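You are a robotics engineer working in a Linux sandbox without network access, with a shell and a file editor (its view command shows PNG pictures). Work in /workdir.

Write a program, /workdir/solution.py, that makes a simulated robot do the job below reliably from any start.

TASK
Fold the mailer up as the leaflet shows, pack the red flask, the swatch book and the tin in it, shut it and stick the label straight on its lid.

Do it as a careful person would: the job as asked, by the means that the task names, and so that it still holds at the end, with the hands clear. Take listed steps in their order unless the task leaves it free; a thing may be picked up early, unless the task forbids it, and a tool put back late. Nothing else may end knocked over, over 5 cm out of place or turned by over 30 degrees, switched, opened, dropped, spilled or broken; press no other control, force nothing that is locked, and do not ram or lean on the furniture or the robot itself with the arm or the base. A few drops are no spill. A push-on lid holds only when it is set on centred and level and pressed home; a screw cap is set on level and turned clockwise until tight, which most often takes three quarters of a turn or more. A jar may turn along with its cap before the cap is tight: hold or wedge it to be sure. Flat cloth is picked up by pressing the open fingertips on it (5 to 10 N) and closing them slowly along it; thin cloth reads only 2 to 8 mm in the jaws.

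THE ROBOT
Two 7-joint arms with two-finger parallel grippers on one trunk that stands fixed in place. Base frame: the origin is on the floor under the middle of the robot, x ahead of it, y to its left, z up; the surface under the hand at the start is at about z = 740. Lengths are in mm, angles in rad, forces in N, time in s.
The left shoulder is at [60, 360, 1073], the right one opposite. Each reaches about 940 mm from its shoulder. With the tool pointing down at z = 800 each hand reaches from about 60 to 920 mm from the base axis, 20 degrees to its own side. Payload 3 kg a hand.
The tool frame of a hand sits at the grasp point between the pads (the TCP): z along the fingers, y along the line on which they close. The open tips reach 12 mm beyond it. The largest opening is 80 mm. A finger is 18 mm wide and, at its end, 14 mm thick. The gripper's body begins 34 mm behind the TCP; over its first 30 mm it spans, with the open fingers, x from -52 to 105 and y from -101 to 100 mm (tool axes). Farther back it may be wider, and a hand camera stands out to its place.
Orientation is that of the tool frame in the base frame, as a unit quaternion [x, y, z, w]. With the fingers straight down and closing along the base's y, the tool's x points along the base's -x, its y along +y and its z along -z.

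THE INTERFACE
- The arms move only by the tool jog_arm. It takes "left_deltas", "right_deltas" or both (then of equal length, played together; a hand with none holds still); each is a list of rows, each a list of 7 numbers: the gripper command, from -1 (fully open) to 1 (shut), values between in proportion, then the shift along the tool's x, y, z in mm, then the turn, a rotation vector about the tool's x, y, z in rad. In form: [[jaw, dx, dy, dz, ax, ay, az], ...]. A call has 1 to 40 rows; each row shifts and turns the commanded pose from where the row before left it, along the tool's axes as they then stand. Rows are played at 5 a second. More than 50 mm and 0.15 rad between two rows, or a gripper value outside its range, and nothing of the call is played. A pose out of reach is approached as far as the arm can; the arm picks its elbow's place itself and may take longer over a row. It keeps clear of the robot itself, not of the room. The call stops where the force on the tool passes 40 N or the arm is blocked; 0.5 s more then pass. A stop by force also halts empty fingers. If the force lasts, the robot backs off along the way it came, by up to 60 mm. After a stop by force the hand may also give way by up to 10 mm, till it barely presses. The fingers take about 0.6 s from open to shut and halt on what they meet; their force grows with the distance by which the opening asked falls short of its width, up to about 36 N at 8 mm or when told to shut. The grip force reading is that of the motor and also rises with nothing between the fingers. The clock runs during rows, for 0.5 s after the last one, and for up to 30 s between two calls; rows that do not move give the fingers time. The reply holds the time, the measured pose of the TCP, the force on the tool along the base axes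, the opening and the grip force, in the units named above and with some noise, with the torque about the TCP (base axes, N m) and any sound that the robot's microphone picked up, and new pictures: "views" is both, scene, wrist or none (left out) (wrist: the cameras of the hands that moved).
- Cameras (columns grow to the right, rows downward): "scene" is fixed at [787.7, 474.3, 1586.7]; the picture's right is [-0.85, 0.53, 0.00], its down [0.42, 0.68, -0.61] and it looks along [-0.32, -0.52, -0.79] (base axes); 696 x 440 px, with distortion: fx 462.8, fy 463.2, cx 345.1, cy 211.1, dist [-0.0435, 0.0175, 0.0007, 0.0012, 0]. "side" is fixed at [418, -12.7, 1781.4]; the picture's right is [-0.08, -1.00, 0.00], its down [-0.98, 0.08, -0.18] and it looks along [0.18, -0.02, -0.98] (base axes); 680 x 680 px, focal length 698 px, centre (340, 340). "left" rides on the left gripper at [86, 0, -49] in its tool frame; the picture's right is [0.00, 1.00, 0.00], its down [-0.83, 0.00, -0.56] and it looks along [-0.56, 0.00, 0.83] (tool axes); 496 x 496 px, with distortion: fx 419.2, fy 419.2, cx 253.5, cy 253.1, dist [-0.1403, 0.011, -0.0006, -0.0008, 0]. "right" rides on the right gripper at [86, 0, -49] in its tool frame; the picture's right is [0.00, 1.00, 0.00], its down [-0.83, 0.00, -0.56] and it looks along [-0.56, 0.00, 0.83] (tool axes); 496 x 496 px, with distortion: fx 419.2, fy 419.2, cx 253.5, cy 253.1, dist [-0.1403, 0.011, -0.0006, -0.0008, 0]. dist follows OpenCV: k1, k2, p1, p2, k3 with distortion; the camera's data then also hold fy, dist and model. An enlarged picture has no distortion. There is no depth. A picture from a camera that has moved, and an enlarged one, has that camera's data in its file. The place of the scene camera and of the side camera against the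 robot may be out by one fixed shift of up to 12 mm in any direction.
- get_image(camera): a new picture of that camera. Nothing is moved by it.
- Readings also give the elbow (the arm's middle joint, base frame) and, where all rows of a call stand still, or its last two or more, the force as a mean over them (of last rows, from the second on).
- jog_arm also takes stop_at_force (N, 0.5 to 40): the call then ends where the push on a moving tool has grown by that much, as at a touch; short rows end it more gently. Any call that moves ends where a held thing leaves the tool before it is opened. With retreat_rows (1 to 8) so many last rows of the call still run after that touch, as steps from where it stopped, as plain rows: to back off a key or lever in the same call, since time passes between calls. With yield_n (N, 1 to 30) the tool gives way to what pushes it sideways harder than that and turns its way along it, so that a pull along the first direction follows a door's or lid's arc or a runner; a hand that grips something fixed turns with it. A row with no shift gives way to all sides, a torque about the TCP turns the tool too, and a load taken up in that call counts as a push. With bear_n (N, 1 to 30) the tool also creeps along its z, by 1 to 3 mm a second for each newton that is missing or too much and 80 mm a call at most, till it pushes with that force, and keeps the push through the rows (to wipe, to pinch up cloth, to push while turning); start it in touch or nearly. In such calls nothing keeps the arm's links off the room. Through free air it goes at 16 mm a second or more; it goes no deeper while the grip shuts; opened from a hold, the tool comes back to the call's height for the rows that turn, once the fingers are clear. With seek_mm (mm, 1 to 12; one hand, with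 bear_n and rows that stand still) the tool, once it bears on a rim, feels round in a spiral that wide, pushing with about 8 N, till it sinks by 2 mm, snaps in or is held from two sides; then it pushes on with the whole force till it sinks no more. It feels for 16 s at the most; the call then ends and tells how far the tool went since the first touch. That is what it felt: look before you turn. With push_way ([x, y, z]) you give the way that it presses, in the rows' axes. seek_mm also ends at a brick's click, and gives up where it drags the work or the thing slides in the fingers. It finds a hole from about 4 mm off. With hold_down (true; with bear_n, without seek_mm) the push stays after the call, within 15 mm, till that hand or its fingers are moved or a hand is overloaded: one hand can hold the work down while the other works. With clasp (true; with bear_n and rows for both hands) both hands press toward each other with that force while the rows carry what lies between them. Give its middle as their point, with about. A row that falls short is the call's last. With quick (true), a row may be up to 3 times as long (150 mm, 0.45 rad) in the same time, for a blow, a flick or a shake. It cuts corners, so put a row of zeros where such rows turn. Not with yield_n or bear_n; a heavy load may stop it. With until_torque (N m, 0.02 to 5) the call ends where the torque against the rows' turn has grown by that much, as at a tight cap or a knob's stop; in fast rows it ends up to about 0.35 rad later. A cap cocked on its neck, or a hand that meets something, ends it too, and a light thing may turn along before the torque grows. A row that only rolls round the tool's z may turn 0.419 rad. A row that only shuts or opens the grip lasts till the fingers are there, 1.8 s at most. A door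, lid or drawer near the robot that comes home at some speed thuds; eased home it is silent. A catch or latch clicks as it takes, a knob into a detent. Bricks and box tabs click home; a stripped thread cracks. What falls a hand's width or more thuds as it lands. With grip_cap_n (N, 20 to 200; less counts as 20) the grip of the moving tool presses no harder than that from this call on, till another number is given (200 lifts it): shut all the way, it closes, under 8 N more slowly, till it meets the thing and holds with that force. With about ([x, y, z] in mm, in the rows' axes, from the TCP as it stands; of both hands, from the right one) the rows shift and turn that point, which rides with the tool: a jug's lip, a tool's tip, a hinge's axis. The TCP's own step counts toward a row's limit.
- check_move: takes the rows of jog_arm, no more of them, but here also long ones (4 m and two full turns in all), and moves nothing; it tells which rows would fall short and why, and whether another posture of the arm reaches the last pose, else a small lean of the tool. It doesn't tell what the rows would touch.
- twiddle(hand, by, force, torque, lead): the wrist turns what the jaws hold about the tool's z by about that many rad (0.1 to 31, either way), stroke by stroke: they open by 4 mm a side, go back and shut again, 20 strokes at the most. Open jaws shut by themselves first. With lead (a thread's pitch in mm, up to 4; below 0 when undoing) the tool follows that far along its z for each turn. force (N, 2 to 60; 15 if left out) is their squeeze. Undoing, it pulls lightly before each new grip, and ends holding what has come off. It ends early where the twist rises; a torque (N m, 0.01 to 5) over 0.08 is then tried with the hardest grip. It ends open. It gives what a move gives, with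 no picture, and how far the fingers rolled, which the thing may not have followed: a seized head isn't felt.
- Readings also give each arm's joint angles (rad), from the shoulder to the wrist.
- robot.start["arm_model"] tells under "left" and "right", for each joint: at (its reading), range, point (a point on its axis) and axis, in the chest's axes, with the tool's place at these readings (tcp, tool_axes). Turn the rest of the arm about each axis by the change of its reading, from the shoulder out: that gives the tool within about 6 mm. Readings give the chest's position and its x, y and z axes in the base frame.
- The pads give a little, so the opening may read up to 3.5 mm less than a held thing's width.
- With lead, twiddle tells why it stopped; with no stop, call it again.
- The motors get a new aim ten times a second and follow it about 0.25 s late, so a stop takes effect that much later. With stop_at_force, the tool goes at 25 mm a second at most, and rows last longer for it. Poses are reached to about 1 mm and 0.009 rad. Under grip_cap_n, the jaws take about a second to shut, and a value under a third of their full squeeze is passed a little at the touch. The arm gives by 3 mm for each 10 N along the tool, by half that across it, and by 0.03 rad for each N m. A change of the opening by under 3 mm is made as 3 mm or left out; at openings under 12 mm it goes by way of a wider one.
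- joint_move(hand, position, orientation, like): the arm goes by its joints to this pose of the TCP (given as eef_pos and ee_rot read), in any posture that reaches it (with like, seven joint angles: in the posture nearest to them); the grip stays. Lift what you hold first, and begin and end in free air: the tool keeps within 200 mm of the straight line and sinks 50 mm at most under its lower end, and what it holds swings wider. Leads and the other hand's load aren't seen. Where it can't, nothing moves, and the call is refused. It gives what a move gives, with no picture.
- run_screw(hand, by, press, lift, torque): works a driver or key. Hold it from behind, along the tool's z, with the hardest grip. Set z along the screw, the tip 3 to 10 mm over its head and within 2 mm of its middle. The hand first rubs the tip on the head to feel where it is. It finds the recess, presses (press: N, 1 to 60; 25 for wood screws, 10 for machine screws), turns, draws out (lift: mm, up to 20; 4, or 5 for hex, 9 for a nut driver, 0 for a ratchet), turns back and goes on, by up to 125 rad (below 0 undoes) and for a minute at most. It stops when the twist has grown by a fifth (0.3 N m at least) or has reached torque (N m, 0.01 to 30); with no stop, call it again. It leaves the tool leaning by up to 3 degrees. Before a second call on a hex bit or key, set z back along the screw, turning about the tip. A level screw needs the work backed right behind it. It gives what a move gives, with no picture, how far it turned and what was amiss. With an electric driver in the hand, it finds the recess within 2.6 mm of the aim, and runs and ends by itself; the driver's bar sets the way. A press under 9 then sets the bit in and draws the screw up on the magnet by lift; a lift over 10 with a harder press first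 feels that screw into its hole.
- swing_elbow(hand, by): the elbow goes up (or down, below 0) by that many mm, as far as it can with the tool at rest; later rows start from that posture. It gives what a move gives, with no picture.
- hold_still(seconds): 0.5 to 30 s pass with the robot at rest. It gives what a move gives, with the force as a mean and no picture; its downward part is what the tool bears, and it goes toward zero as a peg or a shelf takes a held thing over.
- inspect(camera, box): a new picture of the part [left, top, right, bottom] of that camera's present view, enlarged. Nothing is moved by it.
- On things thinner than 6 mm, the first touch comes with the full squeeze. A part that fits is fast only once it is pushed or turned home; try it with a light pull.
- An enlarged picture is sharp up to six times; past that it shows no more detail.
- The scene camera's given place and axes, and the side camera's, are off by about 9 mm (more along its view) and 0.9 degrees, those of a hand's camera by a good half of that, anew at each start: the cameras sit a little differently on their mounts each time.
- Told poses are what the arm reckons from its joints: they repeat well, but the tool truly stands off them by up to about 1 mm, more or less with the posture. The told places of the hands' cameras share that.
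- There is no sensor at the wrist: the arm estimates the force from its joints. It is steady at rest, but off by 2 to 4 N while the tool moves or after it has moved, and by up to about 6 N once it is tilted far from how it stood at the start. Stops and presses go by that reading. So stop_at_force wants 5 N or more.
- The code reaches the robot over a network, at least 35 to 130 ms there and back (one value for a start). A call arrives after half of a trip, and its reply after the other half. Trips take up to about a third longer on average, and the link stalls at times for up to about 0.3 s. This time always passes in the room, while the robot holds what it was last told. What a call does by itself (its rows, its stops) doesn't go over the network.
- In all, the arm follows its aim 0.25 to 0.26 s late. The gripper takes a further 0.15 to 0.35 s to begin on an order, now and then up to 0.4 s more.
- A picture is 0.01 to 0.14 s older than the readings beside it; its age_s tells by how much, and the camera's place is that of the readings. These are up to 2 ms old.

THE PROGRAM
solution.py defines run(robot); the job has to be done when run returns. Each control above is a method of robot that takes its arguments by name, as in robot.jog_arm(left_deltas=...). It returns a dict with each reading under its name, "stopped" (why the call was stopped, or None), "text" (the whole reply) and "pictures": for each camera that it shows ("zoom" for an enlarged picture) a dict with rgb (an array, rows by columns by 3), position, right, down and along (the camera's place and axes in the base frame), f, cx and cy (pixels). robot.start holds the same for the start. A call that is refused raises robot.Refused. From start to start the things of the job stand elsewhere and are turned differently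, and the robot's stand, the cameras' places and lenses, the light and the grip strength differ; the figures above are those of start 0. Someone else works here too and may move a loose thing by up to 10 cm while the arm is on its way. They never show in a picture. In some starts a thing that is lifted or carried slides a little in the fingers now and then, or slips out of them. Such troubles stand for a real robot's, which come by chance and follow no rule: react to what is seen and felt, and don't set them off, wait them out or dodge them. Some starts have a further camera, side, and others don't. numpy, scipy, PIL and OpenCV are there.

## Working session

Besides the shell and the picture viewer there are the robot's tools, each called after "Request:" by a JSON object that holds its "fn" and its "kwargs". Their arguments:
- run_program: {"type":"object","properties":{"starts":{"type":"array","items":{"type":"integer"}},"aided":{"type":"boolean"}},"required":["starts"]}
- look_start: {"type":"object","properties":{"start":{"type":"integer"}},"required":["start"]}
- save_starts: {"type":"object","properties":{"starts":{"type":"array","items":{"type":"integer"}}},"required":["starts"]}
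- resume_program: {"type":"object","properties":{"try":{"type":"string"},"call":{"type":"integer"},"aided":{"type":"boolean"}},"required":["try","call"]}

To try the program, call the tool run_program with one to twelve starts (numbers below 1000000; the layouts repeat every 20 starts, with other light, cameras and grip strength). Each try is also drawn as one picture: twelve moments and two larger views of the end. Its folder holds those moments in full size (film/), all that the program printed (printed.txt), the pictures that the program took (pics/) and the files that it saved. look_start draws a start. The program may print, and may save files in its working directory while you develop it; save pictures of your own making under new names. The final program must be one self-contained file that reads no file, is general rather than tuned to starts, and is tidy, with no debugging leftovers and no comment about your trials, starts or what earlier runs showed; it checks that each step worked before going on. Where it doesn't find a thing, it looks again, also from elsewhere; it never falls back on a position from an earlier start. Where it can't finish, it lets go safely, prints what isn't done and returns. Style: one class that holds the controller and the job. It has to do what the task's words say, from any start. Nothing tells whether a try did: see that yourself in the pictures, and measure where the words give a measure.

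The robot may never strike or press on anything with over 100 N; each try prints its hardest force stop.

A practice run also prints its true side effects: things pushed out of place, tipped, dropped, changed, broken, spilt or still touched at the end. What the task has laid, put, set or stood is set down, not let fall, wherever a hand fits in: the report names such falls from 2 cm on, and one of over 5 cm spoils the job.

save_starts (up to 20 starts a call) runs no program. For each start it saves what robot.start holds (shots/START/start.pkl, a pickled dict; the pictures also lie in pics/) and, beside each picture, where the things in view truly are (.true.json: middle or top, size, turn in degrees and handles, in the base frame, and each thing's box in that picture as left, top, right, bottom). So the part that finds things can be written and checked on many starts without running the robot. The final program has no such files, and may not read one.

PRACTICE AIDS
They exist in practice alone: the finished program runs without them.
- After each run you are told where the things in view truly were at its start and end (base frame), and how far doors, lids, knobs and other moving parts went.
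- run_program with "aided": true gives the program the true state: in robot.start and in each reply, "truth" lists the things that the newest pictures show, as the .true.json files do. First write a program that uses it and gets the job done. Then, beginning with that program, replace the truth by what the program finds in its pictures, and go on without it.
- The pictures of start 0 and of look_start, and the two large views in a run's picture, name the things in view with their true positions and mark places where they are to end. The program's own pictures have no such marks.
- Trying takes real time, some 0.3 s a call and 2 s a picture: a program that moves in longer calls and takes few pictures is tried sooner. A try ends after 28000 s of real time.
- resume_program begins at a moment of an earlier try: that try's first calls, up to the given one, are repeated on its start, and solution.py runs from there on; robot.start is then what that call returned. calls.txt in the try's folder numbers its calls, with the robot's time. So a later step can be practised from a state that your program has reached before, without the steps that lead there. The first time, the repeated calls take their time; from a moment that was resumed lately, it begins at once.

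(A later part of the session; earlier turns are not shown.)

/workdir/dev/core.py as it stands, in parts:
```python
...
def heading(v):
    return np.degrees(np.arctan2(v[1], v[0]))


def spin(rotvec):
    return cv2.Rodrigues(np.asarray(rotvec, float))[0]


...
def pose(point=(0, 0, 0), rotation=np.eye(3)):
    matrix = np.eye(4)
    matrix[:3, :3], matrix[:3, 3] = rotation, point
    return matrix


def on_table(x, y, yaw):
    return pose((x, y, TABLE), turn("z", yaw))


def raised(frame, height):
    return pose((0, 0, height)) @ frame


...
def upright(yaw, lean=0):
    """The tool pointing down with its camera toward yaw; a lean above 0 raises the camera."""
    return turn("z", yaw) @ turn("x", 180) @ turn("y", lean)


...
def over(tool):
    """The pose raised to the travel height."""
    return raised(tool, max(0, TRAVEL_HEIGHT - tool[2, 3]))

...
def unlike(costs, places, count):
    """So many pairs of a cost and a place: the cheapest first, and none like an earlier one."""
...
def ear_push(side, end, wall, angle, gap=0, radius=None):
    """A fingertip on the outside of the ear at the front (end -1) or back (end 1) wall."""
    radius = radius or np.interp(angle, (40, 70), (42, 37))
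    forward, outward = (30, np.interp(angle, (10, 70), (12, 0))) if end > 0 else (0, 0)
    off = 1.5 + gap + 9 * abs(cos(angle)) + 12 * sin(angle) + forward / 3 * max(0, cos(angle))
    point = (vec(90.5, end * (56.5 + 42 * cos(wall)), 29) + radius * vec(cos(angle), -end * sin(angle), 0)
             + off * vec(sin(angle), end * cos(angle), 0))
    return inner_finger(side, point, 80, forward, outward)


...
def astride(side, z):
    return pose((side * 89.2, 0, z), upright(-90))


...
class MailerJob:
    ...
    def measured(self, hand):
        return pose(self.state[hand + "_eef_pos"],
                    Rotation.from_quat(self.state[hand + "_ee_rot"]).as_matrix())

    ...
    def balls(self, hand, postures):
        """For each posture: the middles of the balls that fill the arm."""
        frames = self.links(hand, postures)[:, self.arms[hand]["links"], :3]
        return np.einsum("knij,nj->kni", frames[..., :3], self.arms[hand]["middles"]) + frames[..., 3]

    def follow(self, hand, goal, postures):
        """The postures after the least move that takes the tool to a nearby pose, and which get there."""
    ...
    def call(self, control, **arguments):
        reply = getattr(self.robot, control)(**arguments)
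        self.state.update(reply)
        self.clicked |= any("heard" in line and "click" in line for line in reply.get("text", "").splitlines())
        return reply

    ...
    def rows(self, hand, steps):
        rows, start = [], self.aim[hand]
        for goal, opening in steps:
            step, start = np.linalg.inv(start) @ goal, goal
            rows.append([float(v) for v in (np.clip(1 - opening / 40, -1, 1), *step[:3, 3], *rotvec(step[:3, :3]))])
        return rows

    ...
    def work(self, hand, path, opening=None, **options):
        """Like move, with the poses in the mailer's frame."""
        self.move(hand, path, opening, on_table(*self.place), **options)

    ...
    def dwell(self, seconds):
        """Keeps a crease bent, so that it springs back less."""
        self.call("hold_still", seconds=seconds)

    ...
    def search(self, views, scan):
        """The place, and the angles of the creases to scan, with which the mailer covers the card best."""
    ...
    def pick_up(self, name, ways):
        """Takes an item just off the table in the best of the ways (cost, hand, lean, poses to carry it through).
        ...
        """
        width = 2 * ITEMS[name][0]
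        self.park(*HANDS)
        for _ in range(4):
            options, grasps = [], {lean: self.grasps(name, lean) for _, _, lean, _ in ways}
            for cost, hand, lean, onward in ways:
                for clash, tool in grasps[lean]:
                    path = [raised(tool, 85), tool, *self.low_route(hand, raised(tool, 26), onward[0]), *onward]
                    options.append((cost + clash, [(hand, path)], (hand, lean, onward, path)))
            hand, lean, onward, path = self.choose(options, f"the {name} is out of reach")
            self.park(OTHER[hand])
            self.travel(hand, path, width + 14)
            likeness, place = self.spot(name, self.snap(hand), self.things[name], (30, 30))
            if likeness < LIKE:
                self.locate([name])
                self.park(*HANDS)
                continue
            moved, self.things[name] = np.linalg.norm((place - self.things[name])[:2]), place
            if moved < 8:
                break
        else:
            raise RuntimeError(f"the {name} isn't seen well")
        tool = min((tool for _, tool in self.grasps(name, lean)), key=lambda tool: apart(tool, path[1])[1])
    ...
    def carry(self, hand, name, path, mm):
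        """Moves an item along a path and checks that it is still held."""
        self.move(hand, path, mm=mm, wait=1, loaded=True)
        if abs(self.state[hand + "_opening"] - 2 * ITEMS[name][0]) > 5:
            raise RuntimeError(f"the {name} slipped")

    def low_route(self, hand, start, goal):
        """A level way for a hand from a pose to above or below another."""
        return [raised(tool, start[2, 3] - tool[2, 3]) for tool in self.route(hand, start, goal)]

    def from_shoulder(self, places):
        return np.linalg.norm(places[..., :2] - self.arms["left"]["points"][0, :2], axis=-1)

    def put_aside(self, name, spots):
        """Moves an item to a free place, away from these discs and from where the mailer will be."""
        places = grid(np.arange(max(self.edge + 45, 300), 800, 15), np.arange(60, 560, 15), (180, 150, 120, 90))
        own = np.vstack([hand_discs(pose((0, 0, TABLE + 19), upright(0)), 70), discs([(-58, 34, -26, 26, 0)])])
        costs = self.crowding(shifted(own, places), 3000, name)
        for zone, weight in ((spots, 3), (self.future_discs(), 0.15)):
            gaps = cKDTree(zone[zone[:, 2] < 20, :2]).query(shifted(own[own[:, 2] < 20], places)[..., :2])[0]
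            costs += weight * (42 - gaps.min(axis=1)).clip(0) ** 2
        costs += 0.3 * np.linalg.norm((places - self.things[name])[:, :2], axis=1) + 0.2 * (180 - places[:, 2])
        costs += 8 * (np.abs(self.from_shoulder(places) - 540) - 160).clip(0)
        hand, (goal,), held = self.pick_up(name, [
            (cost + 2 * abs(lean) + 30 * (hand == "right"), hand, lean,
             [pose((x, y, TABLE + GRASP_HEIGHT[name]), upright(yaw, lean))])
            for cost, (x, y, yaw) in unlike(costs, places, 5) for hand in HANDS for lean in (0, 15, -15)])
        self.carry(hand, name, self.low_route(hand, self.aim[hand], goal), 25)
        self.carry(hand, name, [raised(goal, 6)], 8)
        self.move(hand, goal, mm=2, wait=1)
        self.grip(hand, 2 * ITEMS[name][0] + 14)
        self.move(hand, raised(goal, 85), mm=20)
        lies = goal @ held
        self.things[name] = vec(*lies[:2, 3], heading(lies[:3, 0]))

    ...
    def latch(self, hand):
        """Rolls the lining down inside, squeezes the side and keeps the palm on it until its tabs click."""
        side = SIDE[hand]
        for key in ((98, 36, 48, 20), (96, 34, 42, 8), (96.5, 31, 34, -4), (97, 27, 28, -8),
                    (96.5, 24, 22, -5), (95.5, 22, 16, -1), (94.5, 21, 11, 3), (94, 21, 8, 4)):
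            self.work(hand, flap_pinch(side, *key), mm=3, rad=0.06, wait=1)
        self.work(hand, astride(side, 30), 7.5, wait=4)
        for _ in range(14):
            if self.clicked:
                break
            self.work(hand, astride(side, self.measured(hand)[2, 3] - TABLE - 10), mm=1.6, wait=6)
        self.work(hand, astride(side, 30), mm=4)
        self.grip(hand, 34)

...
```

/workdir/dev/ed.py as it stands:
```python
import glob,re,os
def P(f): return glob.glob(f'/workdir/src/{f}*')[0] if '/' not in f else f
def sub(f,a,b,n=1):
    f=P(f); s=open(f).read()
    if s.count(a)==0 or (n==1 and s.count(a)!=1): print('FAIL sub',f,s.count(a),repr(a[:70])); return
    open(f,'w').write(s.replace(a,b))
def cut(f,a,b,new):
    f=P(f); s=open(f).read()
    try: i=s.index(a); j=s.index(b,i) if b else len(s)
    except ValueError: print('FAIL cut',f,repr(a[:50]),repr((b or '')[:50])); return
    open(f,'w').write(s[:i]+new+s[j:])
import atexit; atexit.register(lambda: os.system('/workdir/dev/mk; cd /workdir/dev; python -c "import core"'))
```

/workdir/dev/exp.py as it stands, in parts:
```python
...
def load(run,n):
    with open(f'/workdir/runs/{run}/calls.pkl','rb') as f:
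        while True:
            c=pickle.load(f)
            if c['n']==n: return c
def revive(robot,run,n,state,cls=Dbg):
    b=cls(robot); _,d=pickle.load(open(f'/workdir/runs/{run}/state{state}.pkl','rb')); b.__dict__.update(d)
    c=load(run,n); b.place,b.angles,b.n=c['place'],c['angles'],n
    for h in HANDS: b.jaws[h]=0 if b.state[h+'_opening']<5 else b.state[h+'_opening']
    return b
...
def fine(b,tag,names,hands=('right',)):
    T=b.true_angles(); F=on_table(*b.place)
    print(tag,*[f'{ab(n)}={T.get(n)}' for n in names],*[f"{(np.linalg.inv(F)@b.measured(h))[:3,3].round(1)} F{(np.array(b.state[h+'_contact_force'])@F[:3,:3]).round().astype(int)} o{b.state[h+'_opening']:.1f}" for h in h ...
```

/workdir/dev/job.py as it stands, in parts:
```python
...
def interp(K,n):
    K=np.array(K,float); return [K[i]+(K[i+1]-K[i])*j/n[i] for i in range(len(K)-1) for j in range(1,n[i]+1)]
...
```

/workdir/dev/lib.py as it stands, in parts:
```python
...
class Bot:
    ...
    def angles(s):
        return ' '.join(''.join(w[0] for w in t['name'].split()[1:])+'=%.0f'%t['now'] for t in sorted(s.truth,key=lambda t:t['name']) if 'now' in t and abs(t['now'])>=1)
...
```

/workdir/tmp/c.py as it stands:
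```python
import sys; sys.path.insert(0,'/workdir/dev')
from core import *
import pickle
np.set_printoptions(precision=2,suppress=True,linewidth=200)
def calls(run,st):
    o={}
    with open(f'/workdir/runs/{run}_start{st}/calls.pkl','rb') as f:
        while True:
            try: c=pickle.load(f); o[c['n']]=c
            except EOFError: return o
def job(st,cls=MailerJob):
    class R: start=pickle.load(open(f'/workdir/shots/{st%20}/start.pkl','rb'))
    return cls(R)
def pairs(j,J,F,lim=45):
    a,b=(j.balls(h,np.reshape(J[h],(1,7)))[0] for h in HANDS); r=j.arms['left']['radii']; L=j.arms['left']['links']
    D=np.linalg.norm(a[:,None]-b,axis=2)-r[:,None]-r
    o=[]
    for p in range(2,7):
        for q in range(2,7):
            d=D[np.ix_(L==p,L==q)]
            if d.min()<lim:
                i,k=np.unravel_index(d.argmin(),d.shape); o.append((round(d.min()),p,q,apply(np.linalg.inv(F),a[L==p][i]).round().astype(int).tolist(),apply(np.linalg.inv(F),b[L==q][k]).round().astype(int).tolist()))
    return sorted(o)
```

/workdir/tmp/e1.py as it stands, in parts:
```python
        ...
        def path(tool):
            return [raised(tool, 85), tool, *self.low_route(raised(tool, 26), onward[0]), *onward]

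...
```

```bash
cd /workdir; ls -l --time-style=+%H:%M runs/091_start*/film.png | awk '{print $6,$7}' | tr '\n' ' '; echo
for s in 0 2 7 14 1 5 10 19; do echo "# $s"; grep -E "latch:(1595|1599)" runs/091_start$s/trace.txt | python -c "
import sys,re
L=[l for l in sys.stdin]; o=[];prev=0
for l in L:
    n=int(l[1:l.index(']')]); hs=re.findall(r'([lr]):\[([^]]*)\] F\[([^]]*)\] o(\d+)',l); h=[x for x in hs if abs(int(x[1].split()[0]))>80][0]
    if '1595' in l: o.append([h[0]])
    g=lambda k:(re.search(' '+k+r'=(-?\d+)',l) or [0,'-'])[1]
    o[-1].append('%s z%s F%s t%s l%s b%s'%(','.join(h[1].split()[:2]),h[1].split()[2],','.join(h[2].split()),g(h[0]+'t'),g(h[0]+'l'),g('ba')))
for k in o[:2]: print('  ',len(k)-1,' | '.join(k[:5]+k[5:][-1:]))
"; done
```

```text
00:00 runs/091_start0/film.png 00:00 runs/091_start1/film.png 00:00 runs/091_start10/film.png 00:00 runs/091_start14/film.png 00:00 runs/091_start19/film.png 00:00 runs/091_start2/film.png 00:00 runs/091_start5/film.png 00:00 runs/091_start7/film.png 
# 0
   14 r | 89,1 z37 F1,-2,14 t55 l122 b81 | 90,1 z31 F2,-1,9 t60 l120 b81 | 90,1 z27 F4,-2,13 t60 l119 b82 | 90,1 z26 F6,-5,22 t64 l116 b82 | 89,2 z25 F5,-2,22 t80 l100 b83
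   4 l | -90,1 z38 F-3,-1,15 t69 l108 b88 | -90,1 z36 F-3,-1,18 t69 l109 b88 | -90,2 z34 F-4,-2,17 t69 l109 b88 | -90,2 z29 F-4,1,10 t80 l100 b88
# 2
   15 r | 89,2 z35 F2,-2,12 t57 l121 b81 | 90,2 z30 F4,-1,12 t60 l119 b81 | 90,3 z27 F5,-2,16 t61 l119 b82 | 90,3 z27 F6,-4,23 t64 l116 b82 | 89,3 z26 F4,-1,22 t71 l109 b83
   7 r | 90,1 z32 F2,-3,8 t61 l118 b82 | 90,2 z27 F2,-2,12 t63 l117 b82 | 90,2 z26 F5,-5,24 t68 l112 b82 | 90,2 z26 F5,-4,24 t71 l109 b83 | 90,2 z25 F5,-5,24 t80 l100 b84
# 7
   15 r | 89,1 z32 F-1,-3,8 t60 l120 b81 | 89,1 z27 F-2,-2,12 t61 l119 b82 | 89,2 z26 F0,-6,20 t63 l117 b82 | 89,2 z26 F1,-5,22 t65 l115 b82 | 89,2 z25 F1,-4,21 t72 l108 b83
   10 r | 89,1 z33 F-1,-1,7 t62 l118 b82 | 89,1 z27 F0,-1,10 t64 l116 b82 | 89,1 z26 F2,-5,20 t67 l112 b82 | 89,2 z26 F3,-6,23 t70 l110 b83 | 89,2 z24 F3,-3,20 t80 l100 b87
# 14
   15 r | 89,1 z32 F-2,0,6 t60 l120 b81 | 90,1 z26 F1,-1,10 t61 l119 b82 | 89,2 z26 F5,-5,21 t65 l115 b82 | 89,2 z25 F5,-5,21 t66 l113 b82 | 89,2 z24 F2,-3,20 t75 l105 b83
   3 r | 89,1 z32 F1,0,6 t70 l110 b83 | 90,1 z24 F1,-2,12 t75 l106 b83 | 89,1 z24 F5,-6,28 t80 l100 b88
# 1
   15 r | 89,1 z32 F-2,0,6 t60 l120 b81 | 89,2 z29 F1,-3,14 t61 l119 b82 | 89,2 z26 F-2,-1,15 t62 l118 b82 | 89,2 z26 F1,-3,21 t63 l116 b82 | 88,2 z25 F0,-2,20 t69 l111 b83
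   15 r | 89,1 z32 F-4,1,4 t61 l118 b82 | 89,1 z32 F3,-3,21 t62 l118 b82 | 88,1 z31 F3,-3,21 t62 l118 b82 | 88,1 z31 F3,-3,21 t62 l117 b82 | 88,2 z31 F2,-1,20 t63 l116 b82
# 5
   15 r | 89,0 z33 F1,0,6 t60 l119 b82 | 88,1 z30 F3,-1,16 t61 l118 b82 | 88,1 z28 F3,-1,16 t62 l118 b82 | 89,1 z26 F6,-1,20 t63 l117 b82 | 88,2 z26 F4,0,22 t68 l112 b82
   15 r | 89,0 z32 F2,-2,8 t61 l119 b82 | 89,0 z32 F7,-5,24 t61 l119 b82 | 89,0 z32 F7,-5,24 t61 l119 b82 | 89,0 z32 F7,-5,24 t61 l118 b82 | 88,1 z32 F5,-3,24 t62 l118 b82
# 10
   15 r | 90,2 z38 F4,-2,15 t57 l122 b81 | 90,2 z33 F4,0,10 t60 l120 b81 | 90,2 z28 F4,0,10 t61 l119 b82 | 90,3 z27 F6,-3,16 t61 l118 b82 | 90,3 z27 F3,-1,17 t67 l113 b82
   15 r | 90,1 z33 F4,-2,3 t60 l119 b82 | 90,2 z29 F3,-1,10 t61 l119 b82 | 90,2 z27 F4,-3,13 t62 l118 b82 | 90,2 z27 F5,-4,17 t64 l116 b82 | 89,3 z26 F4,-3,16 t67 l113 b82
# 19
   15 r | 89,1 z35 F2,-2,10 t60 l119 b82 | 89,2 z30 F2,0,12 t61 l119 b82 | 89,2 z27 F2,-3,13 t61 l118 b82 | 89,2 z26 F4,-6,20 t64 l116 b82 | 89,3 z26 F2,-2,19 t68 l112 b83
   15 r | 89,1 z33 F2,-1,7 t61 l119 b82 | 89,2 z29 F2,-2,13 t61 l118 b82 | 89,2 z27 F0,0,15 t62 l118 b82 | 89,2 z27 F2,-2,19 t64 l116 b82 | 88,3 z26 F2,-2,19 t69 l111 b83
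```

```bash
cd /workdir; cat > dev/T <<'EOF'
#!/bin/bash
# T run start from to [keep-regex]
python - "$@" <<'PY'
import sys,re
run,st,a,b=sys.argv[1:5]; keep=sys.argv[5].split(',') if len(sys.argv)>5 else []
on=False
for l in open(f'/workdir/runs/{run}_start{st}/trace.txt'):
    if l[0]=='[': on=int(a)<=int(l[1:l.index(']')])<=int(b)
    if on:
        l=re.sub(r' (\w+)=(-?\d+)',lambda m:m[0] if m[1] in keep else '',l.strip())
        if 'err' not in keep: l=re.sub(r'err \[.*?\]','',l)
        print(re.sub(r'\[ ','[',re.sub(r'\s+',' ',l)).replace(' jog gap',' g').replace(' |',''))
PY
EOF
chmod +x dev/T; dev/T 091 7 160 164 lbe,ba,li,err; dev/T 091 19 145 148 lbe,ba,li,err; echo; dev/T 091 14 88 96; grep -E "spot|aside" runs/091_start14/log.txt | tail -22 | cut -c1-100 | uniq -f2 | head -14; echo; grep -A8 "== 10" runs/091_start7/log.txt | cut -c1-120| grep -v look
```

```text
[160] fold_ear:1537 l:[-120 -21 41] F[-3 1 0] o80 r:[54 -59 37] F[-1 -2 5] o3 lbe=-12 ba=77 li=-15 err [-0.4 -0.5 0.1] g 85
[161] fold_ear:1538 l:[-120 -22 41] F[-3 0 0] o80 r:[54 -59 37] F[-2 -1 4] o3 lbe=-12 ba=77 li=-15 err [-0.4 -0.5 0.1] hol gap 85
[162] fold_ear:1539 l:[-179 -36 91] F[-1 0 -2] o80 r:[54 -59 37] F[-1 -2 4] o3 lbe=-12 ba=77 li=-15 err [-0.4 -0.5 0.1] g 154
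[163] fold_ear:1536 l:[-204 86 30] F[-2 2 -2] o80 r:[53 -59 37] F[-2 -2 5] o3 lbe=-12 ba=77 li=-15 err [-1.4 -0.5 0.1] g 195
[164] fold_ear:1537 l:[-168 26 44] F[-5 1 -1] o80 r:[61 -62 38] F[1 -2 1] o3 lbe=46 ba=77 li=-15 err [6.6 -3.5 -0.9] g 131
[145] fold_ear:1538 l:[-120 -22 40] F[-1 -2 1] o80 r:[54 -60 36] F[0 0 2] o3 li=-14 ba=76 lbe=-10 err [0.4 -1.9 -0.1] hol gap 70
[146] fold_ear:1539 l:[-179 -36 91] F[0 -2 1] o80 r:[54 -60 36] F[-1 1 2] o3 li=-14 ba=76 lbe=-10 err [-0.6 -1.8 -0.1] g 133
[147] fold_ear:1536 l:[-205 87 29] F[0 -2 2] o80 r:[54 -60 36] F[-2 1 2] o3 li=-14 ba=76 lbe=-10 err [-0.6 -1.8 -0.1] g 150
[148] fold_ear:1537 l:[-166 28 45] F[-3 -2 2] o79 r:[63 -62 38] F[0 1 -1] o2 li=-14 ba=76 lbe=45 err [8.3 -2.9 -1.1] g 88

[88] pick_up:1267 r:[-134 -256 18] F[0 0 4] o44 g 114
[89] pick_up:1269 r:[-134 -256 44] F[2 1 -4] o44 g 102
[90] put_aside:1299 r:[-343 -151 44] F[1 0 0] o44 g 116
[91] put_aside:1300 r:[-345 -151 32] F[4 0 10] o44 g 124
[92] put_aside:1301 r:[-346 -152 32] F[6 1 20] o44 g 125
[93] put_aside:1302 r:[-346 -151 32] F[2 1 1] o58 g 126
[94] put_aside:1303 r:[-343 -151 103] F[2 0 1] o58 g 84
[95] park:840 r:[-343 -150 178] F[1 -1 1] o58 g 50
[96] park:840 r:[-343 -151 179] F[2 1 1] o58 g 50
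  spot[71] tin 0.86 [360.  209.5   0. ] [-2.  -0.5]
  aside tin [361.5 210.    0. ] [555. 405. -30.]
  spot[85] red flask 0.73 [249.  210.5 353. ] [-1.   3.5]
  aside red flask [250.  207.  353.5] [462. 345.  90.]
  spot[436] red flask 0.74 [462.5 344.   84. ] [-0.5 -1. ]
  spot[449] red flask 0.87 [485.8 -37.2  86.5] [-1.2 -0.2]
  spot[453] swatch book 0.25 [349.  257.   84.5] [-113. -127.]
  spot[463] swatch book 0.69 [460.5 383.5  46. ] [-1.5 -0.5]
  aside swatch book [314. 291.  84.] [447. 285.  90.]
  spot[482] swatch book 0.64 [446.  285.5  90. ] [-2.  -0.5]
  spot[492] swatch book 0.64 [446. 285.  90.] [-2. -1.]
  spot[502] swatch book 0.65 [446.  285.5  90. ] [-2.  -0.5]
  spot[512] swatch book 0.65 [446. 285.  90.] [-2. -1.]
  spot[529] swatch book 0.64 [446. 285.  90.] [-2. -1.]

== 10 packing the swatch book (call 460, t=1031, 21:21)
  spot[469] swatch book 0.8 [613.  299.5  90.5] [-0.  -0.5]
  !![474] stopped in row 6 (left hand): the held thing left the tool; the commanded pose is now the measured one
[482] t=1070 TROUBLE stopped in row 6 (left hand): the held thing left the tool; the commanded pose i | ll=98 lt=81 rfe=
== 10 packing the swatch book (call 485, t=1077, 21:22)
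  spot[494] swatch book 0.79 [565.  260.   79.5] [ 0. -1.]
  spot[512] swatch book 0.69 [ 497.9 -100.2   88. ] [-0.1 -0.2]
== 11 packing the tin (call 512, t=1127, 21:23)
  spot[521] tin 0.81 [410.5 366.5   0. ] [-0.5  0.5]
  spot[534] tin 0.87 [488.4 -51.7   0. ] [ 0.4 -1.7]
== 12 shutting the lid (call 534, t=1172, 21:23)
```

```bash
cd /workdir; cat > tmp/t3.py <<'EOF'
import sys; sys.path.insert(0,'/workdir/tmp')
from c import *
for st,n in((7,164),(19,148)):
    C=calls('091',st); c=C[n]; F=on_table(*c['place']); T=C[n-1]['tools']['left']
    print(st,{k:round(float(v)) for k,v in c['angles'].items() if abs(v)>2}, {k:round(v) for k,v in c['true'].items() if abs(v)>2}, C[n-1]['joints']['left'])
    for i,r in enumerate(c['args']['left_deltas']):
        T=T@pose(r[1:4],spin(r[4:]))
        if i+1 in(14,17,19,20,24): print(i+1,(np.linalg.inv(F)@T)[:3,3].round(),end=' ')
    print(len(c['args']['left_deltas']))
for st in (0,1,2,5,10,14):
    C=calls('091',st); ns=[n for n,c in C.items() if c['fn']=='fold_ear']; c=C[ns[5]]; print(st,round(c['angles']['back']),round(c['true']['back']),round(c['angles']['front']),c['place'].round())
EOF
python tmp/t3.py; grep -h '!!' runs/091_start7/log.txt | head -1; sed -n 164,166p runs/091_start7/calls.txt | cut -c1-300; python dev/mont.py 2>&1 | head -3; cat dev/mont.py | head -20
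```

```text
7 {'front': 88, 'back': 77, 'lid': -14, 'left front ear': 82, 'left back ear': -11} {'left wall': -5, 'front': 88, 'left back ear': 46, 'left front ear': 80, 'back': 77, 'right back ear': -12, 'lid': -15} [ 0.69  0.7  -0.28  1.97  2.25  0.1  -1.65]
14 [-168.   32.   40.] 17 [-150.   23.   40.] 19 [-143.   20.   40.] 20 [-138.   20.   40.] 24 [-119.   24.   40.] 26
19 {'front': 88, 'back': 77, 'lid': -14, 'left front ear': 82, 'left back ear': -11} {'right back ear': -10, 'lid': -14, 'back': 76, 'left back ear': 45, 'left wall': -6, 'front': 88, 'left front ear': 79} [-1.5  -1.21  2.07  2.26  2.23  0.64 -0.81]
14 [-169.   32.   39.] 17 [-151.   23.   39.] 19 [-143.   21.   39.] 20 [-139.   20.   39.] 24 [-120.   24.   39.] 26
0 77 76 88 [537. -29. -83.]
1 77 77 88 [489. -39. -83.]
2 77 76 88 [501. -29. -83.]
5 76 77 88 [464. -29. -83.]
10 75 75 88 [562. -78. -83.]
14 80 78 88 [544.   6. -90.]
  !![164] stopped in row 19 (left hand): the force on the tool passed its limit at 43 N (the readings are from after the stop); the commanded pose is now the measured one
164 366.9 s jog_arm
165 367.0 s get_image
166 368.9 s jog_arm
Traceback (most recent call last):
  File "/workdir/dev/mont.py", line 4, in <module>
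    cols=int(sys.argv[1]); sz=int(sys.argv[2]); fs=[]
import sys,cv2,numpy as np,glob,os
import os; os.path.exists("/workdir/tmp/a.png") and os.remove("/workdir/tmp/a.png")
# usage: mont.py cols size pattern...
cols=int(sys.argv[1]); sz=int(sys.argv[2]); fs=[]
last=sorted(glob.glob('/workdir/runs/*'))[-1]
for p in sys.argv[3:]: fs+=sorted(glob.glob(p if p.startswith(('/','runs','tmp')) else last+'/'+p))
ims=[]
for f in fs:
    i=cv2.imread(f); k=sz/max(i.shape[:2]); i=cv2.resize(i,None,fx=k,fy=k,interpolation=cv2.INTER_AREA if k<1 else cv2.INTER_CUBIC)
    g=min(2.2,200/np.percentile(i,97)); i=np.clip(i*g,0,255).astype('uint8')
    cv2.putText(i,os.path.basename(f)[:-4],(3,14),0,0.5,(0,255,255),1); ims.append(i)
H=max(i.shape[0] for i in ims); W=max(i.shape[1] for i in ims)
ims=[cv2.copyMakeBorder(i,0,H-i.shape[0],0,W-i.shape[1],0) for i in ims]
while len(ims)%cols: ims.append(ims[0]*0)
cv2.imwrite('/workdir/tmp/a.png',np.vstack([np.hstack(ims[i:i+cols]) for i in range(0,len(ims),cols)]))
```

```bash
cd /workdir; for s in 0 1 2 5 7 10 14 19; do echo "# $s $(grep -E 'fold_ear:1537' runs/091_start$s/trace.txt | python -c "
import sys,re
for l in sys.stdin:
    hs=re.findall(r'([lr]):\[([^]]*)\] F\[([^]]*)\] o(\d+)',l); h=[x for x in hs if int(x[3])>70][0]
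    if int(h[1].split()[1])>0: print(h[0],','.join(h[1].split()),'F',','.join(h[2].split()),re.findall(h[0]+r'[fb]e=\d+',l),end=' | ')
")"; done; python - <<'EOF'
import sys; sys.path.insert(0,'/workdir/tmp')
from c import *
for st in (0,1,2,5,7,10,14,19):
    C=calls('091',st); ns=[n for n,c in C.items() if c['fn']=='fold_ear']; print(st,C[ns[4]]['joints']['left'],C[ns[5]]['joints']['left'])
EOF
python dev/mont.py 2 700 runs/091_start7/v164_trouble.jpg runs/091_start19/v148_trouble.jpg
```

```text
# 0 l -120,24,40 F -2,-1,-1 ['lfe=79', 'lbe=139'] | r 120,25,39 F 0,-2,-1 ['rbe=138', 'rfe=80'] | 
# 1 l -120,23,40 F -1,1,2 ['lbe=137', 'lfe=79'] | r 120,24,39 F 1,0,-1 ['rbe=138', 'rfe=79'] | 
# 2 l -119,24,39 F 0,-1,0 ['lbe=139', 'lfe=80'] | r 120,25,40 F 2,0,1 ['rbe=138', 'rfe=80'] | 
# 5 l -120,24,39 F -3,-1,-1 ['lbe=138', 'lfe=80'] | r 120,23,40 F 1,-2,0 ['rbe=138', 'rfe=80'] | 
# 7 l -168,26,44 F -5,1,-1 ['lbe=46', 'lfe=80'] | l -120,22,40 F -1,1,-2 ['lbe=139', 'lfe=79'] | r 120,24,40 F 1,-2,3 ['rfe=79', 'rbe=138'] | 
# 10 l -120,25,40 F -1,-5,1 ['lbe=139', 'lfe=78'] | r 120,26,40 F 0,0,0 ['rbe=140', 'rfe=80'] | 
# 14 l -121,22,40 F -3,4,1 ['lfe=81', 'lbe=136'] | r 120,24,39 F 3,0,2 ['rbe=136', 'rfe=80'] | 
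# 19 l -166,28,45 F -3,-2,2 ['lbe=45', 'lfe=79'] | l -119,23,40 F -2,-2,2 ['lbe=140', 'lfe=79'] | r 120,25,39 F -1,1,1 ['rbe=138', 'rfe=79'] | 
0 [-1.59 -1.17  2.1   2.19  2.2   0.6  -0.85] [-1.4  -1.12  2.17  2.18  1.71  0.33 -0.34]
1 [-1.35 -1.31  2.02  2.34  2.25  0.69 -0.7 ] [-1.16 -1.23  2.09  2.29  1.78  0.44 -0.23]
2 [-1.44 -1.25  2.05  2.3   2.26  0.67 -0.79] [-1.25 -1.16  2.13  2.27  1.77  0.37 -0.3 ]
5 [-1.25 -1.39  2.01  2.42  2.33  0.81 -0.67] [-1.04 -1.29  2.06  2.37  1.86  0.52 -0.22]
7 [ 0.69  0.7  -0.28  1.97  2.25  0.1  -1.65] [ 1.03  0.72 -0.44  2.    2.43 -0.1  -1.67]
10 [-1.62 -1.21  2.12  2.05  2.07  0.54 -0.67] [-1.4  -1.22  2.13  2.05  1.54  0.4  -0.11]
14 [ 0.65  0.69 -0.29  1.99  2.24  0.14 -1.67] [ 1.02  0.75 -0.4   1.95  2.44 -0.13 -1.69]
19 [-1.5  -1.21  2.07  2.26  2.23  0.64 -0.81] [-1.32 -1.12  2.13  2.31  1.89  0.37 -0.46]
```

View /workdir/tmp/a.png

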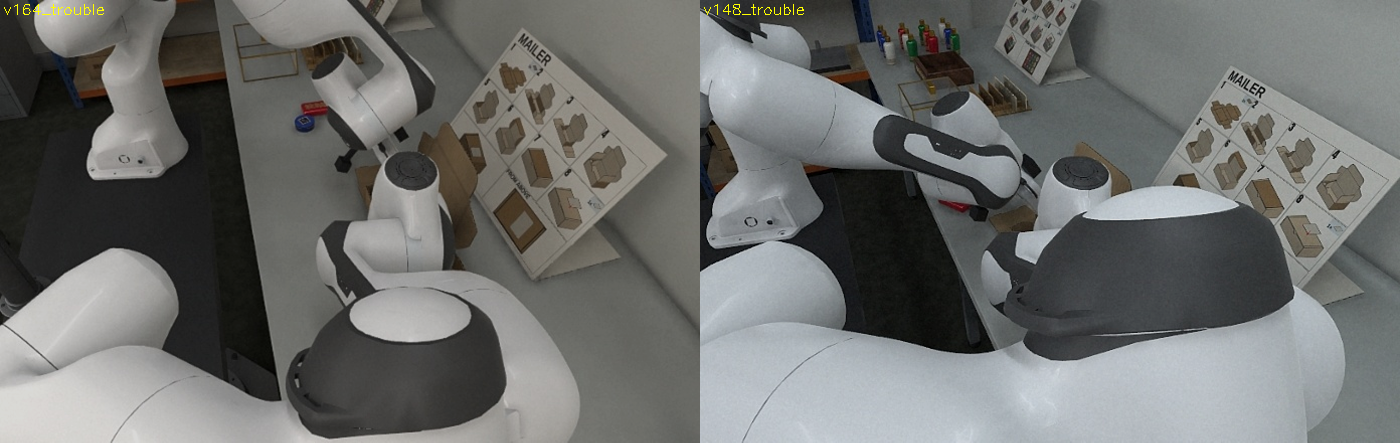

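```bash
cd /workdir; python - <<'EOF'
import sys; sys.path.insert(0,'/workdir/tmp')
from c import *
C=calls('091',14); prev=None
for n in range(60,130):
    k=C[n]['known']; cur=[(tuple(round(v) for v in k[m]['centre']),round(k[m]['yaw']),round(k[m]['tilt'])) for m in('red flask','swatch book')]
    if cur!=prev or n in (87,88): T=C[n]['tools']['right']; print(n,C[n]['fn'],cur,T[:3,3].round(),T[:3,0],T[:3,2])
    prev=cur
for n in (85,482):
    p=C[n]['pictures']; h=list(p)[0]; cv2.imwrite(f'tmp/p{n}.png',p[h]['rgb'][:,:,::-1])
print(C[94]['joints'],C[94]['tools']['left'][:3,3])
EOF
python dev/mont.py 2 400 tmp/p85.png tmp/p482.png; dev/T 091 19 146 149 lwa,rwa,lbe
```

```text
60 park [((250, 207, 749), -6, 0), ((314, 291, 748), 84, 0)] [421. -73. 810.] [ 0.74 -0.45 -0.5 ] [-0.43  0.26 -0.87]
87 pick_up [((250, 207, 749), -6, 0), ((314, 291, 748), 84, 0)] [251. 222. 758.] [ 0.12  0.96 -0.26] [-0.03 -0.26 -0.97]
88 pick_up [((249, 207, 749), -5, 0), ((314, 291, 748), 84, 0)] [251. 222. 758.] [ 0.12  0.96 -0.26] [-0.03 -0.26 -0.97]
89 pick_up [((249, 207, 775), -5, 0), ((314, 291, 748), 84, 0)] [251. 222. 784.] [ 0.12  0.96 -0.26] [-0.03 -0.26 -0.97]
90 put_aside [((466, 347, 776), 92, 0), ((461, 388, 748), 46, 0)] [450. 345. 784.] [-0.97 -0.   -0.26] [ 0.26  0.   -0.97]
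91 put_aside [((468, 348, 764), 92, 1), ((461, 388, 748), 46, 0)] [451. 347. 772.] [-0.96 -0.   -0.27] [ 0.27  0.01 -0.96]
92 put_aside [((468, 350, 764), 91, 2), ((461, 389, 748), 46, 0)] [451. 348. 772.] [-0.96  0.   -0.27] [ 0.27  0.02 -0.96]
93 put_aside [((463, 345, 760), 88, 20), ((461, 389, 748), 46, 0)] [451. 348. 772.] [-0.96  0.   -0.27] [ 0.27  0.02 -0.96]
{'left': array([-0.37, -0.26,  0.05,  2.47,  0.01,  0.93, -0.33]), 'right': array([ 1.33,  1.12, -0.39,  1.  ,  0.13,  0.95,  1.09])} [ 480.6  500.  1029.8]
[146] fold_ear:1539 l:[-179 -36 91] F[0 -2 1] o80 r:[54 -60 36] F[-1 1 2] o3 lbe=-10 g 133
[147] fold_ear:1536 l:[-205 87 29] F[0 -2 2] o80 r:[54 -60 36] F[-2 1 2] o3 lbe=-10 g 150
[148] fold_ear:1537 l:[-166 28 45] F[-3 -2 2] o79 r:[63 -62 38] F[0 1 -1] o2 rwa=2 lbe=45 lwa=-6 g 88
[149] l:[-166 28 45] F[-3 -2 2] o79 r:[63 -62 38] F[0 1 -1] o2 rwa=2 lbe=45 lwa=-6 get gap 88
```

View /workdir/tmp/a.png

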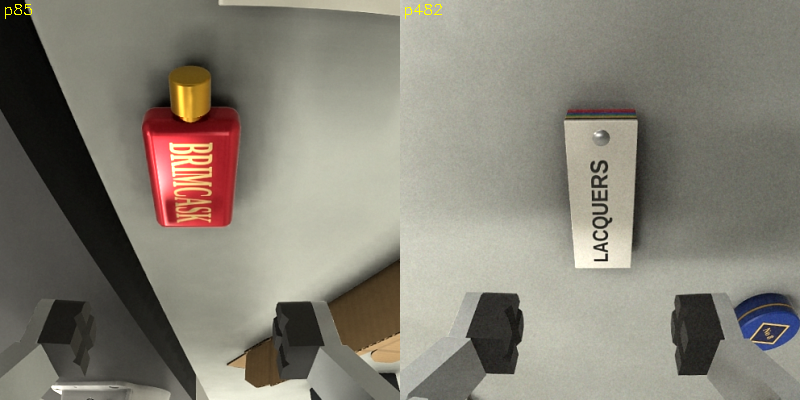

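```bash
cd /workdir; sed -n 88,91p runs/091_start14/calls.txt; python - <<'EOF'
import sys; sys.path.insert(0,'/workdir/tmp')
from c import *
C=calls('091',14); j=job(14)
q=C[89]['joints']['right'][None]; T=C[89]['tools']['right']; print(q[0])
for r in C[90]['args']['right_deltas']:
    T=T@pose(r[1:4],spin(r[4:])); q,ok=j.follow('right',T,q); B=j.balls('right',q)[0]; low=B[:,2]-j.arms['right']['radii']
    print(T[:3,3].round(),np.round(q[0],1),[round(low[j.arms['right']['links']==k].min()-740) for k in (3,4,5,6)])
print(C[90]['joints']['right'])
EOF
```

```text
88 184.5 s jog_arm
89 186.1 s jog_arm
90 194.1 s jog_arm
91 195.5 s jog_arm
[ 0.82  0.83  0.52  1.7  -0.51  1.03 -3.02]
[256. 226. 784.] [ 0.8  0.8  0.5  1.7 -0.5  1.  -2.9] [418, 218, 114, 30]
[262. 229. 784.] [ 0.9  0.8  0.5  1.7 -0.5  1.  -2.8] [419, 217, 114, 30]
[267. 233. 784.] [ 0.9  0.8  0.4  1.7 -0.5  1.  -2.7] [419, 216, 115, 30]
[273. 236. 784.] [ 0.9  0.8  0.4  1.6 -0.5  1.  -2.6] [418, 215, 115, 30]
[278. 240. 784.] [ 0.9  0.8  0.4  1.6 -0.4  1.  -2.5] [418, 213, 115, 30]
[284. 243. 784.] [ 0.9  0.8  0.4  1.6 -0.4  1.  -2.3] [418, 212, 115, 30]
[289. 246. 784.] [ 1.   0.8  0.3  1.6 -0.4  1.  -2.2] [417, 211, 115, 30]
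[295. 250. 784.] [ 1.   0.8  0.3  1.6 -0.4  1.  -2.1] [417, 210, 116, 30]
[300. 253. 784.] [ 1.   0.8  0.3  1.6 -0.4  1.  -2. ] [416, 208, 116, 30]
[306. 257. 784.] [ 1.   0.8  0.2  1.6 -0.4  0.9 -1.9] [415, 207, 116, 30]
[312. 260. 784.] [ 1.   0.9  0.2  1.5 -0.4  0.9 -1.8] [413, 205, 116, 30]
[317. 263. 784.] [ 1.1  0.9  0.2  1.5 -0.3  0.9 -1.7] [412, 204, 116, 30]
[323. 267. 784.] [ 1.1  0.9  0.2  1.5 -0.3  0.9 -1.5] [411, 203, 116, 30]
[328. 270. 784.] [ 1.1  0.9  0.1  1.5 -0.3  0.9 -1.4] [409, 201, 116, 30]
[334. 274. 784.] [ 1.1  0.9  0.1  1.5 -0.3  0.9 -1.3] [407, 200, 116, 30]
[339. 277. 784.] [ 1.1  0.9  0.1  1.5 -0.3  0.9 -1.2] [405, 198, 116, 30]
[345. 280. 784.] [ 1.1  0.9  0.1  1.4 -0.2  0.9 -1.1] [403, 197, 116, 30]
[350. 284. 784.] [ 1.2  0.9  0.   1.4 -0.2  0.9 -1. ] [401, 195, 116, 30]
[356. 287. 784.] [ 1.2  0.9  0.   1.4 -0.2  0.9 -0.9] [398, 194, 116, 30]
[361. 291. 784.] [ 1.2  0.9 -0.   1.4 -0.2  0.9 -0.7] [394, 192, 116, 30]
[367. 294. 784.] [ 1.2  0.9 -0.1  1.4 -0.2  0.9 -0.6] [389, 190, 116, 30]
[372. 298. 784.] [ 1.2  1.  -0.1  1.3 -0.1  0.9 -0.5] [384, 189, 116, 30]
[378. 301. 784.] [ 1.2  1.  -0.1  1.3 -0.1  0.9 -0.4] [378, 187, 116, 30]
[384. 304. 784.] [ 1.2  1.  -0.1  1.3 -0.1  0.9 -0.3] [373, 185, 116, 30]
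[389. 308. 784.] [ 1.3  1.  -0.2  1.3 -0.1  0.9 -0.2] [367, 184, 116, 30]
[395. 311. 784.] [ 1.3  1.  -0.2  1.2 -0.1  0.9 -0.1] [361, 182, 116, 30]
[400. 315. 784.] [ 1.3  1.  -0.2  1.2 -0.   0.9  0. ] [355, 180, 116, 30]
[406. 318. 784.] [ 1.3  1.1 -0.2  1.2 -0.   0.9  0.2] [348, 179, 115, 30]
[411. 321. 784.] [ 1.3  1.1 -0.3  1.2  0.   0.9  0.3] [341, 177, 115, 30]
[417. 325. 784.] [ 1.3  1.1 -0.3  1.1  0.   0.9  0.4] [334, 175, 115, 30]
[422. 328. 784.] [ 1.3  1.1 -0.3  1.1  0.1  0.9  0.5] [327, 174, 115, 30]
[428. 332. 784.] [ 1.3  1.1 -0.3  1.1  0.1  0.9  0.6] [319, 172, 115, 30]
[433. 335. 784.] [ 1.3  1.2 -0.3  1.   0.1  0.9  0.7] [311, 170, 115, 30]
[439. 338. 784.] [ 1.3  1.2 -0.4  1.   0.1  0.9  0.9] [303, 168, 114, 30]
[444. 342. 784.] [ 1.3  1.2 -0.4  1.   0.2  0.9  1. ] [294, 167, 114, 30]
[450. 345. 784.] [ 1.3  1.2 -0.4  0.9  0.2  0.9  1.1] [284, 165, 114, 30]
[450. 345. 784.] [ 1.3  1.2 -0.4  0.9  0.2  0.9  1.1] [284, 165, 114, 30]
[ 1.31  1.24 -0.39  0.93  0.16  0.9   1.11]
```

```bash
cd /workdir; cat > tmp/e4.py <<'EOF'
import sys; sys.path.insert(0,'/workdir/dev')
from ed import *
cut('75','    def low_route','    def from_shoulder','''    def low_route(self, hand, start, goal):
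        """A level way for a hand, with its lean kept, from a pose to above or below another."""
        lean = pose(rotation=upright(heading(start[:3, 0])).T @ start[:3, :3])
        route = self.route(hand, start @ lean.T, goal @ lean.T)
        return [raised(tool, start[2, 3] - tool[2, 3]) @ lean for tool in route]

''')
sub('75','options.append((cost + clash, [(hand, path)]','options.append((cost + clash + 3 * len(path), [(hand, path)]')
cut('75','        hand, (goal,), held =','        self.carry(hand, name, self.low_route(hand, self.aim','''        ways = []
        for (cost, (x, y, yaw)), hand, lean in itertools.product(unlike(costs, places, 5), HANDS, (0, 15, -15)):
            goal = pose((x, y, TABLE + GRASP_HEIGHT[name]), upright(yaw, lean))
            ways.append((cost + 2 * abs(lean) + 30 * (hand == "right"), hand, lean, [goal, over(goal)]))
        hand, (goal, _), held = self.pick_up(name, ways)
''')
sub('75','if likeness < LIKE:\n                self.locate','if likeness < LIKE - 0.12:\n                self.locate')
cut('80','        for _ in range(14):','        self.work(hand, astride(side, 30), mm=4)','''        height = 28
        for opening in (7.5, 7.5, 7.5, 7.5, 11.5) * 3 + (7.5, 7.5):
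            if self.clicked:
                break
            height -= (30 - self.state[hand + "_contact_force"][2]) / 4
            height = max(height, self.measured(hand)[2, 3] - TABLE - 15)
            self.work(hand, astride(side, height), opening, mm=1.6, wait=6)
''')
EOF
python tmp/e4.py; cat dev/exp.py
```

```text
"helpers for resumed experiments"
from dbg import *
def load(run,n):
    with open(f'/workdir/runs/{run}/calls.pkl','rb') as f:
        while True:
            c=pickle.load(f)
            if c['n']==n: return c
def revive(robot,run,n,state,cls=Dbg):
    b=cls(robot); _,d=pickle.load(open(f'/workdir/runs/{run}/state{state}.pkl','rb')); b.__dict__.update(d)
    c=load(run,n); b.place,b.angles,b.n=c['place'],c['angles'],n
    for h in HANDS: b.jaws[h]=0 if b.state[h+'_opening']<5 else b.state[h+'_opening']
    return b
def pop():
    q=open('/workdir/tmp/queue.txt').read().split(); open('/workdir/tmp/queue.txt','w').write(' '.join(q[1:] or q)); return q[0]
def fine(b,tag,names,hands=('right',)):
    T=b.true_angles(); F=on_table(*b.place)
    print(tag,*[f'{ab(n)}={T.get(n)}' for n in names],*[f"{(np.linalg.inv(F)@b.measured(h))[:3,3].round(1)} F{(np.array(b.state[h+'_contact_force'])@F[:3,:3]).round().astype(int)} o{b.state[h+'_opening']:.1f}" for h in hands],'CLICK'*b.clicked)
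```

```bash
cd /workdir; cat > solution.py <<'EOF'
import sys; sys.path.insert(0,'/workdir/dev')
from exp import *
def run(robot):
    b=revive(robot,'091_start19',147,3); b.holder='right'
    C=load('091_start19',148); rows=C['args']['left_deltas']
    N=['left back ear','left front ear','left wall','back','front','lid']
    b.call('jog_arm',left_deltas=rows[:8]); fine(b,8,N,HANDS)
    for i in range(8,20):
        r=b.call('jog_arm',left_deltas=rows[i:i+1]); fine(b,i+1,N,HANDS)
        f=np.linalg.norm(b.state['left_contact_force'])
        if f>12 or i in(12,15):
            for c in ('left','right','scene'): cv2.imwrite(f'e{i+1}_{c}.png',b.call('get_image',camera=c)['pictures'][c]['rgb'][:,:,::-1])
        if f>12 or r['stopped']: break
    print(time.strftime('%H:%M:%S'))
EOF
```

```text
(no output)
```

Request:
{"fn": "resume_program", "kwargs": {"try": "091_start19", "call": 147, "aided": true}}

```text
start 19: the program ran to its end; ended at 324 s after 9 calls; force stops 0; side effects: proof box front is still touched; proof box lid is still touched; proof box left back ear is still touched; picture: runs/092_start19/film.png
truly, at the start (base frame, mm): mailer middle [490.0, -49.0, 741.0], turned -105.0 degrees; red flask middle [392.0, 253.0, 749.0], turned 32.0 degrees; mailer inside top [494.0, -50.0, 743.0], turned -105.0 degrees; swatch book middle [707.0, 218.0, 748.0], turned 13.0 degrees; tin middle [562.0, 371.0, 749.0], turned 67.0 degrees; label middle [512.0, -343.0, 815.0], turned -105.0 degrees; mailer right lid wing middle [627.0, -190.0, 741.0], turned to 0.0 degrees (shut 90.0, open 0.0); mailer right back ear middle [541.0, -181.0, 741.0], turned to 0.0 degrees (shut 90.0, open 0.0); mailer lid middle [651.0, -91.0, 741.0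], turned to -0.0 degrees (shut 90.0, open 0.0); mailer back wall middle [572.0, -70.0, 741.0], turned to -0.0 degrees (shut 90.0, open 0.0); mailer tuck flap middle [727.0, -110.0, 741.0], turned to -0.0 degrees (shut 90.0, open 0.0); mailer right outer wall middle [460.0, -166.0, 741.0], turned to -0.0 degrees (shut 90.0, open 0.0); mailer right wall top middle [452.0, -196.0, 741.0], turned to 0.0 degrees (shut 90.0, open 0.0); mailer left lid wing middle [678.0, 8.0, 741.0], turned to 0.0 degrees (shut 90.0, open 0.0); mailer right inner wall middle [444.0, -225.0, 741.0], turned to 0.0 degrees (shut 90.0, open 0.0); label feeder middle [555.0, -355.0, 777.0], turned -105.0 degrees
truly, at the end (base frame, mm): mailer middle [511.0, -32.0, 743.0], turned -83.0 degrees; red flask middle [392.0, 253.0, 749.0], turned 32.0 degrees; mailer inside top [515.0, -32.0, 745.0], turned -83.0 degrees; swatch book middle [707.0, 218.0, 748.0], turned 13.0 degrees; tin middle [562.0, 371.0, 749.0], turned 67.0 degrees; label middle [512.0, -343.0, 815.0], turned -105.0 degrees; mailer front wall middle [454.0, -40.0, 771.0], turned to 88.1 degrees (shut 90.0, open 0.0); mailer left inner wall middle [489.0, 149.0, 741.0], turned to 0.1 degrees (shut 90.0, open 0.0); mailer right front ear middle [468.0, -153.0, 767.0], turned to -0.8 degrees (shut 90.0, open 0.0); mailer left wall top middle [493.0, 119.0, 741.0], turned to 3.9 degrees (shut 90.0, open 0.0); mailer left back ear middle [537.0, 84.0, 768.0], turned to 24.3 degrees (shut 90.0, open 0.0); mailer left outer wall middle [496.0, 88.0, 743.0], turned to -5.1 degrees (shut 90.0, open 0.0); mailer right outer wall middle [526.0, -152.0, 741.0], turned to 1.2 degrees (shut 90.0, open 0.0); mailer left lid wing middle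 [542.0, 72.0, 855.0], turned to -0.6 degrees (shut 90.0, open 0.0); mailer left front ear middle [467.0, 57.0, 772.0], turned to 78.8 degrees (shut 90.0, open 0.0); mailer back wall middle [560.0, -27.0, 770.0], turned to 105.2 degrees (shut 90.0, open 0.0)
truly, parts that move: mailer right lid wing turns from 90 (shut) to 0 (open) degrees: 0 at the start, 0 to 0.1 on the way, 0.1 at the end; mailer right back ear turns from 90 (shut) to 0 (open) degrees: 0 at the start, -23.8 to 0.3 on the way, -10.4 at the end; mailer lid turns from 90 (shut) to 0 (open) degrees: -0 at the start, -35 to 36.9 on the way, -13.7 at the end; mailer back wall turns from 90 (shut) to 0 (open) degrees: -0 at the start, -0 to 144.8 on the way, 105.2 at the end; mailer tuck flap turns from 90 (shut) to 0 (open) degrees: -0 at the start, -1.1 to 5.5 on the way, -1.1 at the end; mailer right outer wall turns from 90 (shut) to 0 (open) degrees: -0 at the start, -0 to 1.2 on the way, 1.2 at the end; mailer right wall top turns from 90 (shut) to 0 (open) degrees: 0 at the start, 0 to 0 on the way, -0 at the end; mailer left lid wing turns from 90 (shut) to 0 (open) degrees: 0 at the start, -0.6 to 0.1 on the way, -0.6 at the end
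8 lbe=10.6 lfe=None lwa=0.1 ba=90.1 fr=87.4 li=None [-187.2   61.6   32.3] F[-2 -1  2] o79.6 [ 54.3 -59.7  36.2] F[-1  0  2] o2.6 
9 lbe=13.8 lfe=None lwa=0.1 ba=92.8 fr=87.4 li=None [-187.5   56.2   33.9] F[-2  0  2] o79.4 [ 54.3 -59.7  36.2] F[0 0 2] o2.6 
10 lbe=20.1 lfe=None lwa=0.1 ba=96.2 fr=87.5 li=None [-185.3   49.7   34.6] F[-4 -2  3] o79.4 [ 54.4 -59.7  36.2] F[-1  0  1] o2.4 
11 lbe=22.3 lfe=78.8 lwa=-1.5 ba=96.2 fr=87.6 li=None [-184.    45.5   36.3] F[-7  1  2] o79.2 [ 55.  -60.1  36.4] F[1 0 2] o2.4 
12 lbe=22.5 lfe=78.8 lwa=-4.1 ba=96.2 fr=87.8 li=None [-182.4   41.8   38. ] F[-10   3   4] o78.8 [ 55.6 -60.1  36.9] F[ 5 -3  4] o2.6 
13 lbe=24.1 lfe=78.8 lwa=-5.1 ba=96.2 fr=88.1 li=None [-180.3   38.9   40.2] F[-14   5   5] o78.1 [ 57.2 -60.3  37.1] F[11 -6  6] o2.4 
22:16:49
```

```bash
cd /workdir; cat > tmp/e5.py <<'EOF'
import sys; sys.path.insert(0,'/workdir/dev')
from ed import *
sub('45','radius = radius or np.interp(angle, (40, 70), (42, 37))','radius = radius or np.interp(angle, (0, 25, 45, 70), (52, 48, 42, 37) if end > 0 else (42, 42, 41, 37))')
EOF
python tmp/e5.py; cat > solution.py <<'EOF'
import sys; sys.path.insert(0,'/workdir/dev')
from exp import *
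def run(robot):
    b=revive(robot,'091_start19',147,3); b.holder='right'
    N=['left back ear','left wall','back']
    push=lambda a,**o: ear_push(-1,1,b.angles['back'],a,**o)[0]
    b.work('left',[push(0,gap=6),push(0),push(7)],mm=10)
    for c in ('scene','left'): b.call('get_image',camera=c)
    for a in range(14,99,7):
        b.work('left',push(a),mm=10); fine(b,a,N,['left'])
    b.work('left',[push(a) for a in range(105,141,7)],mm=10,wait=2); b.dwell(8)
    b.work('left',[push(a) for a in np.linspace(140, 65, 7)] + [push(65, gap=12), raised(push(65, gap=12), 50)])
    b.angles['left back ear']=82; b.first=b.last=4; b.run()
    print(time.strftime('%H:%M:%S'))
EOF
```

```text
(no output)
```

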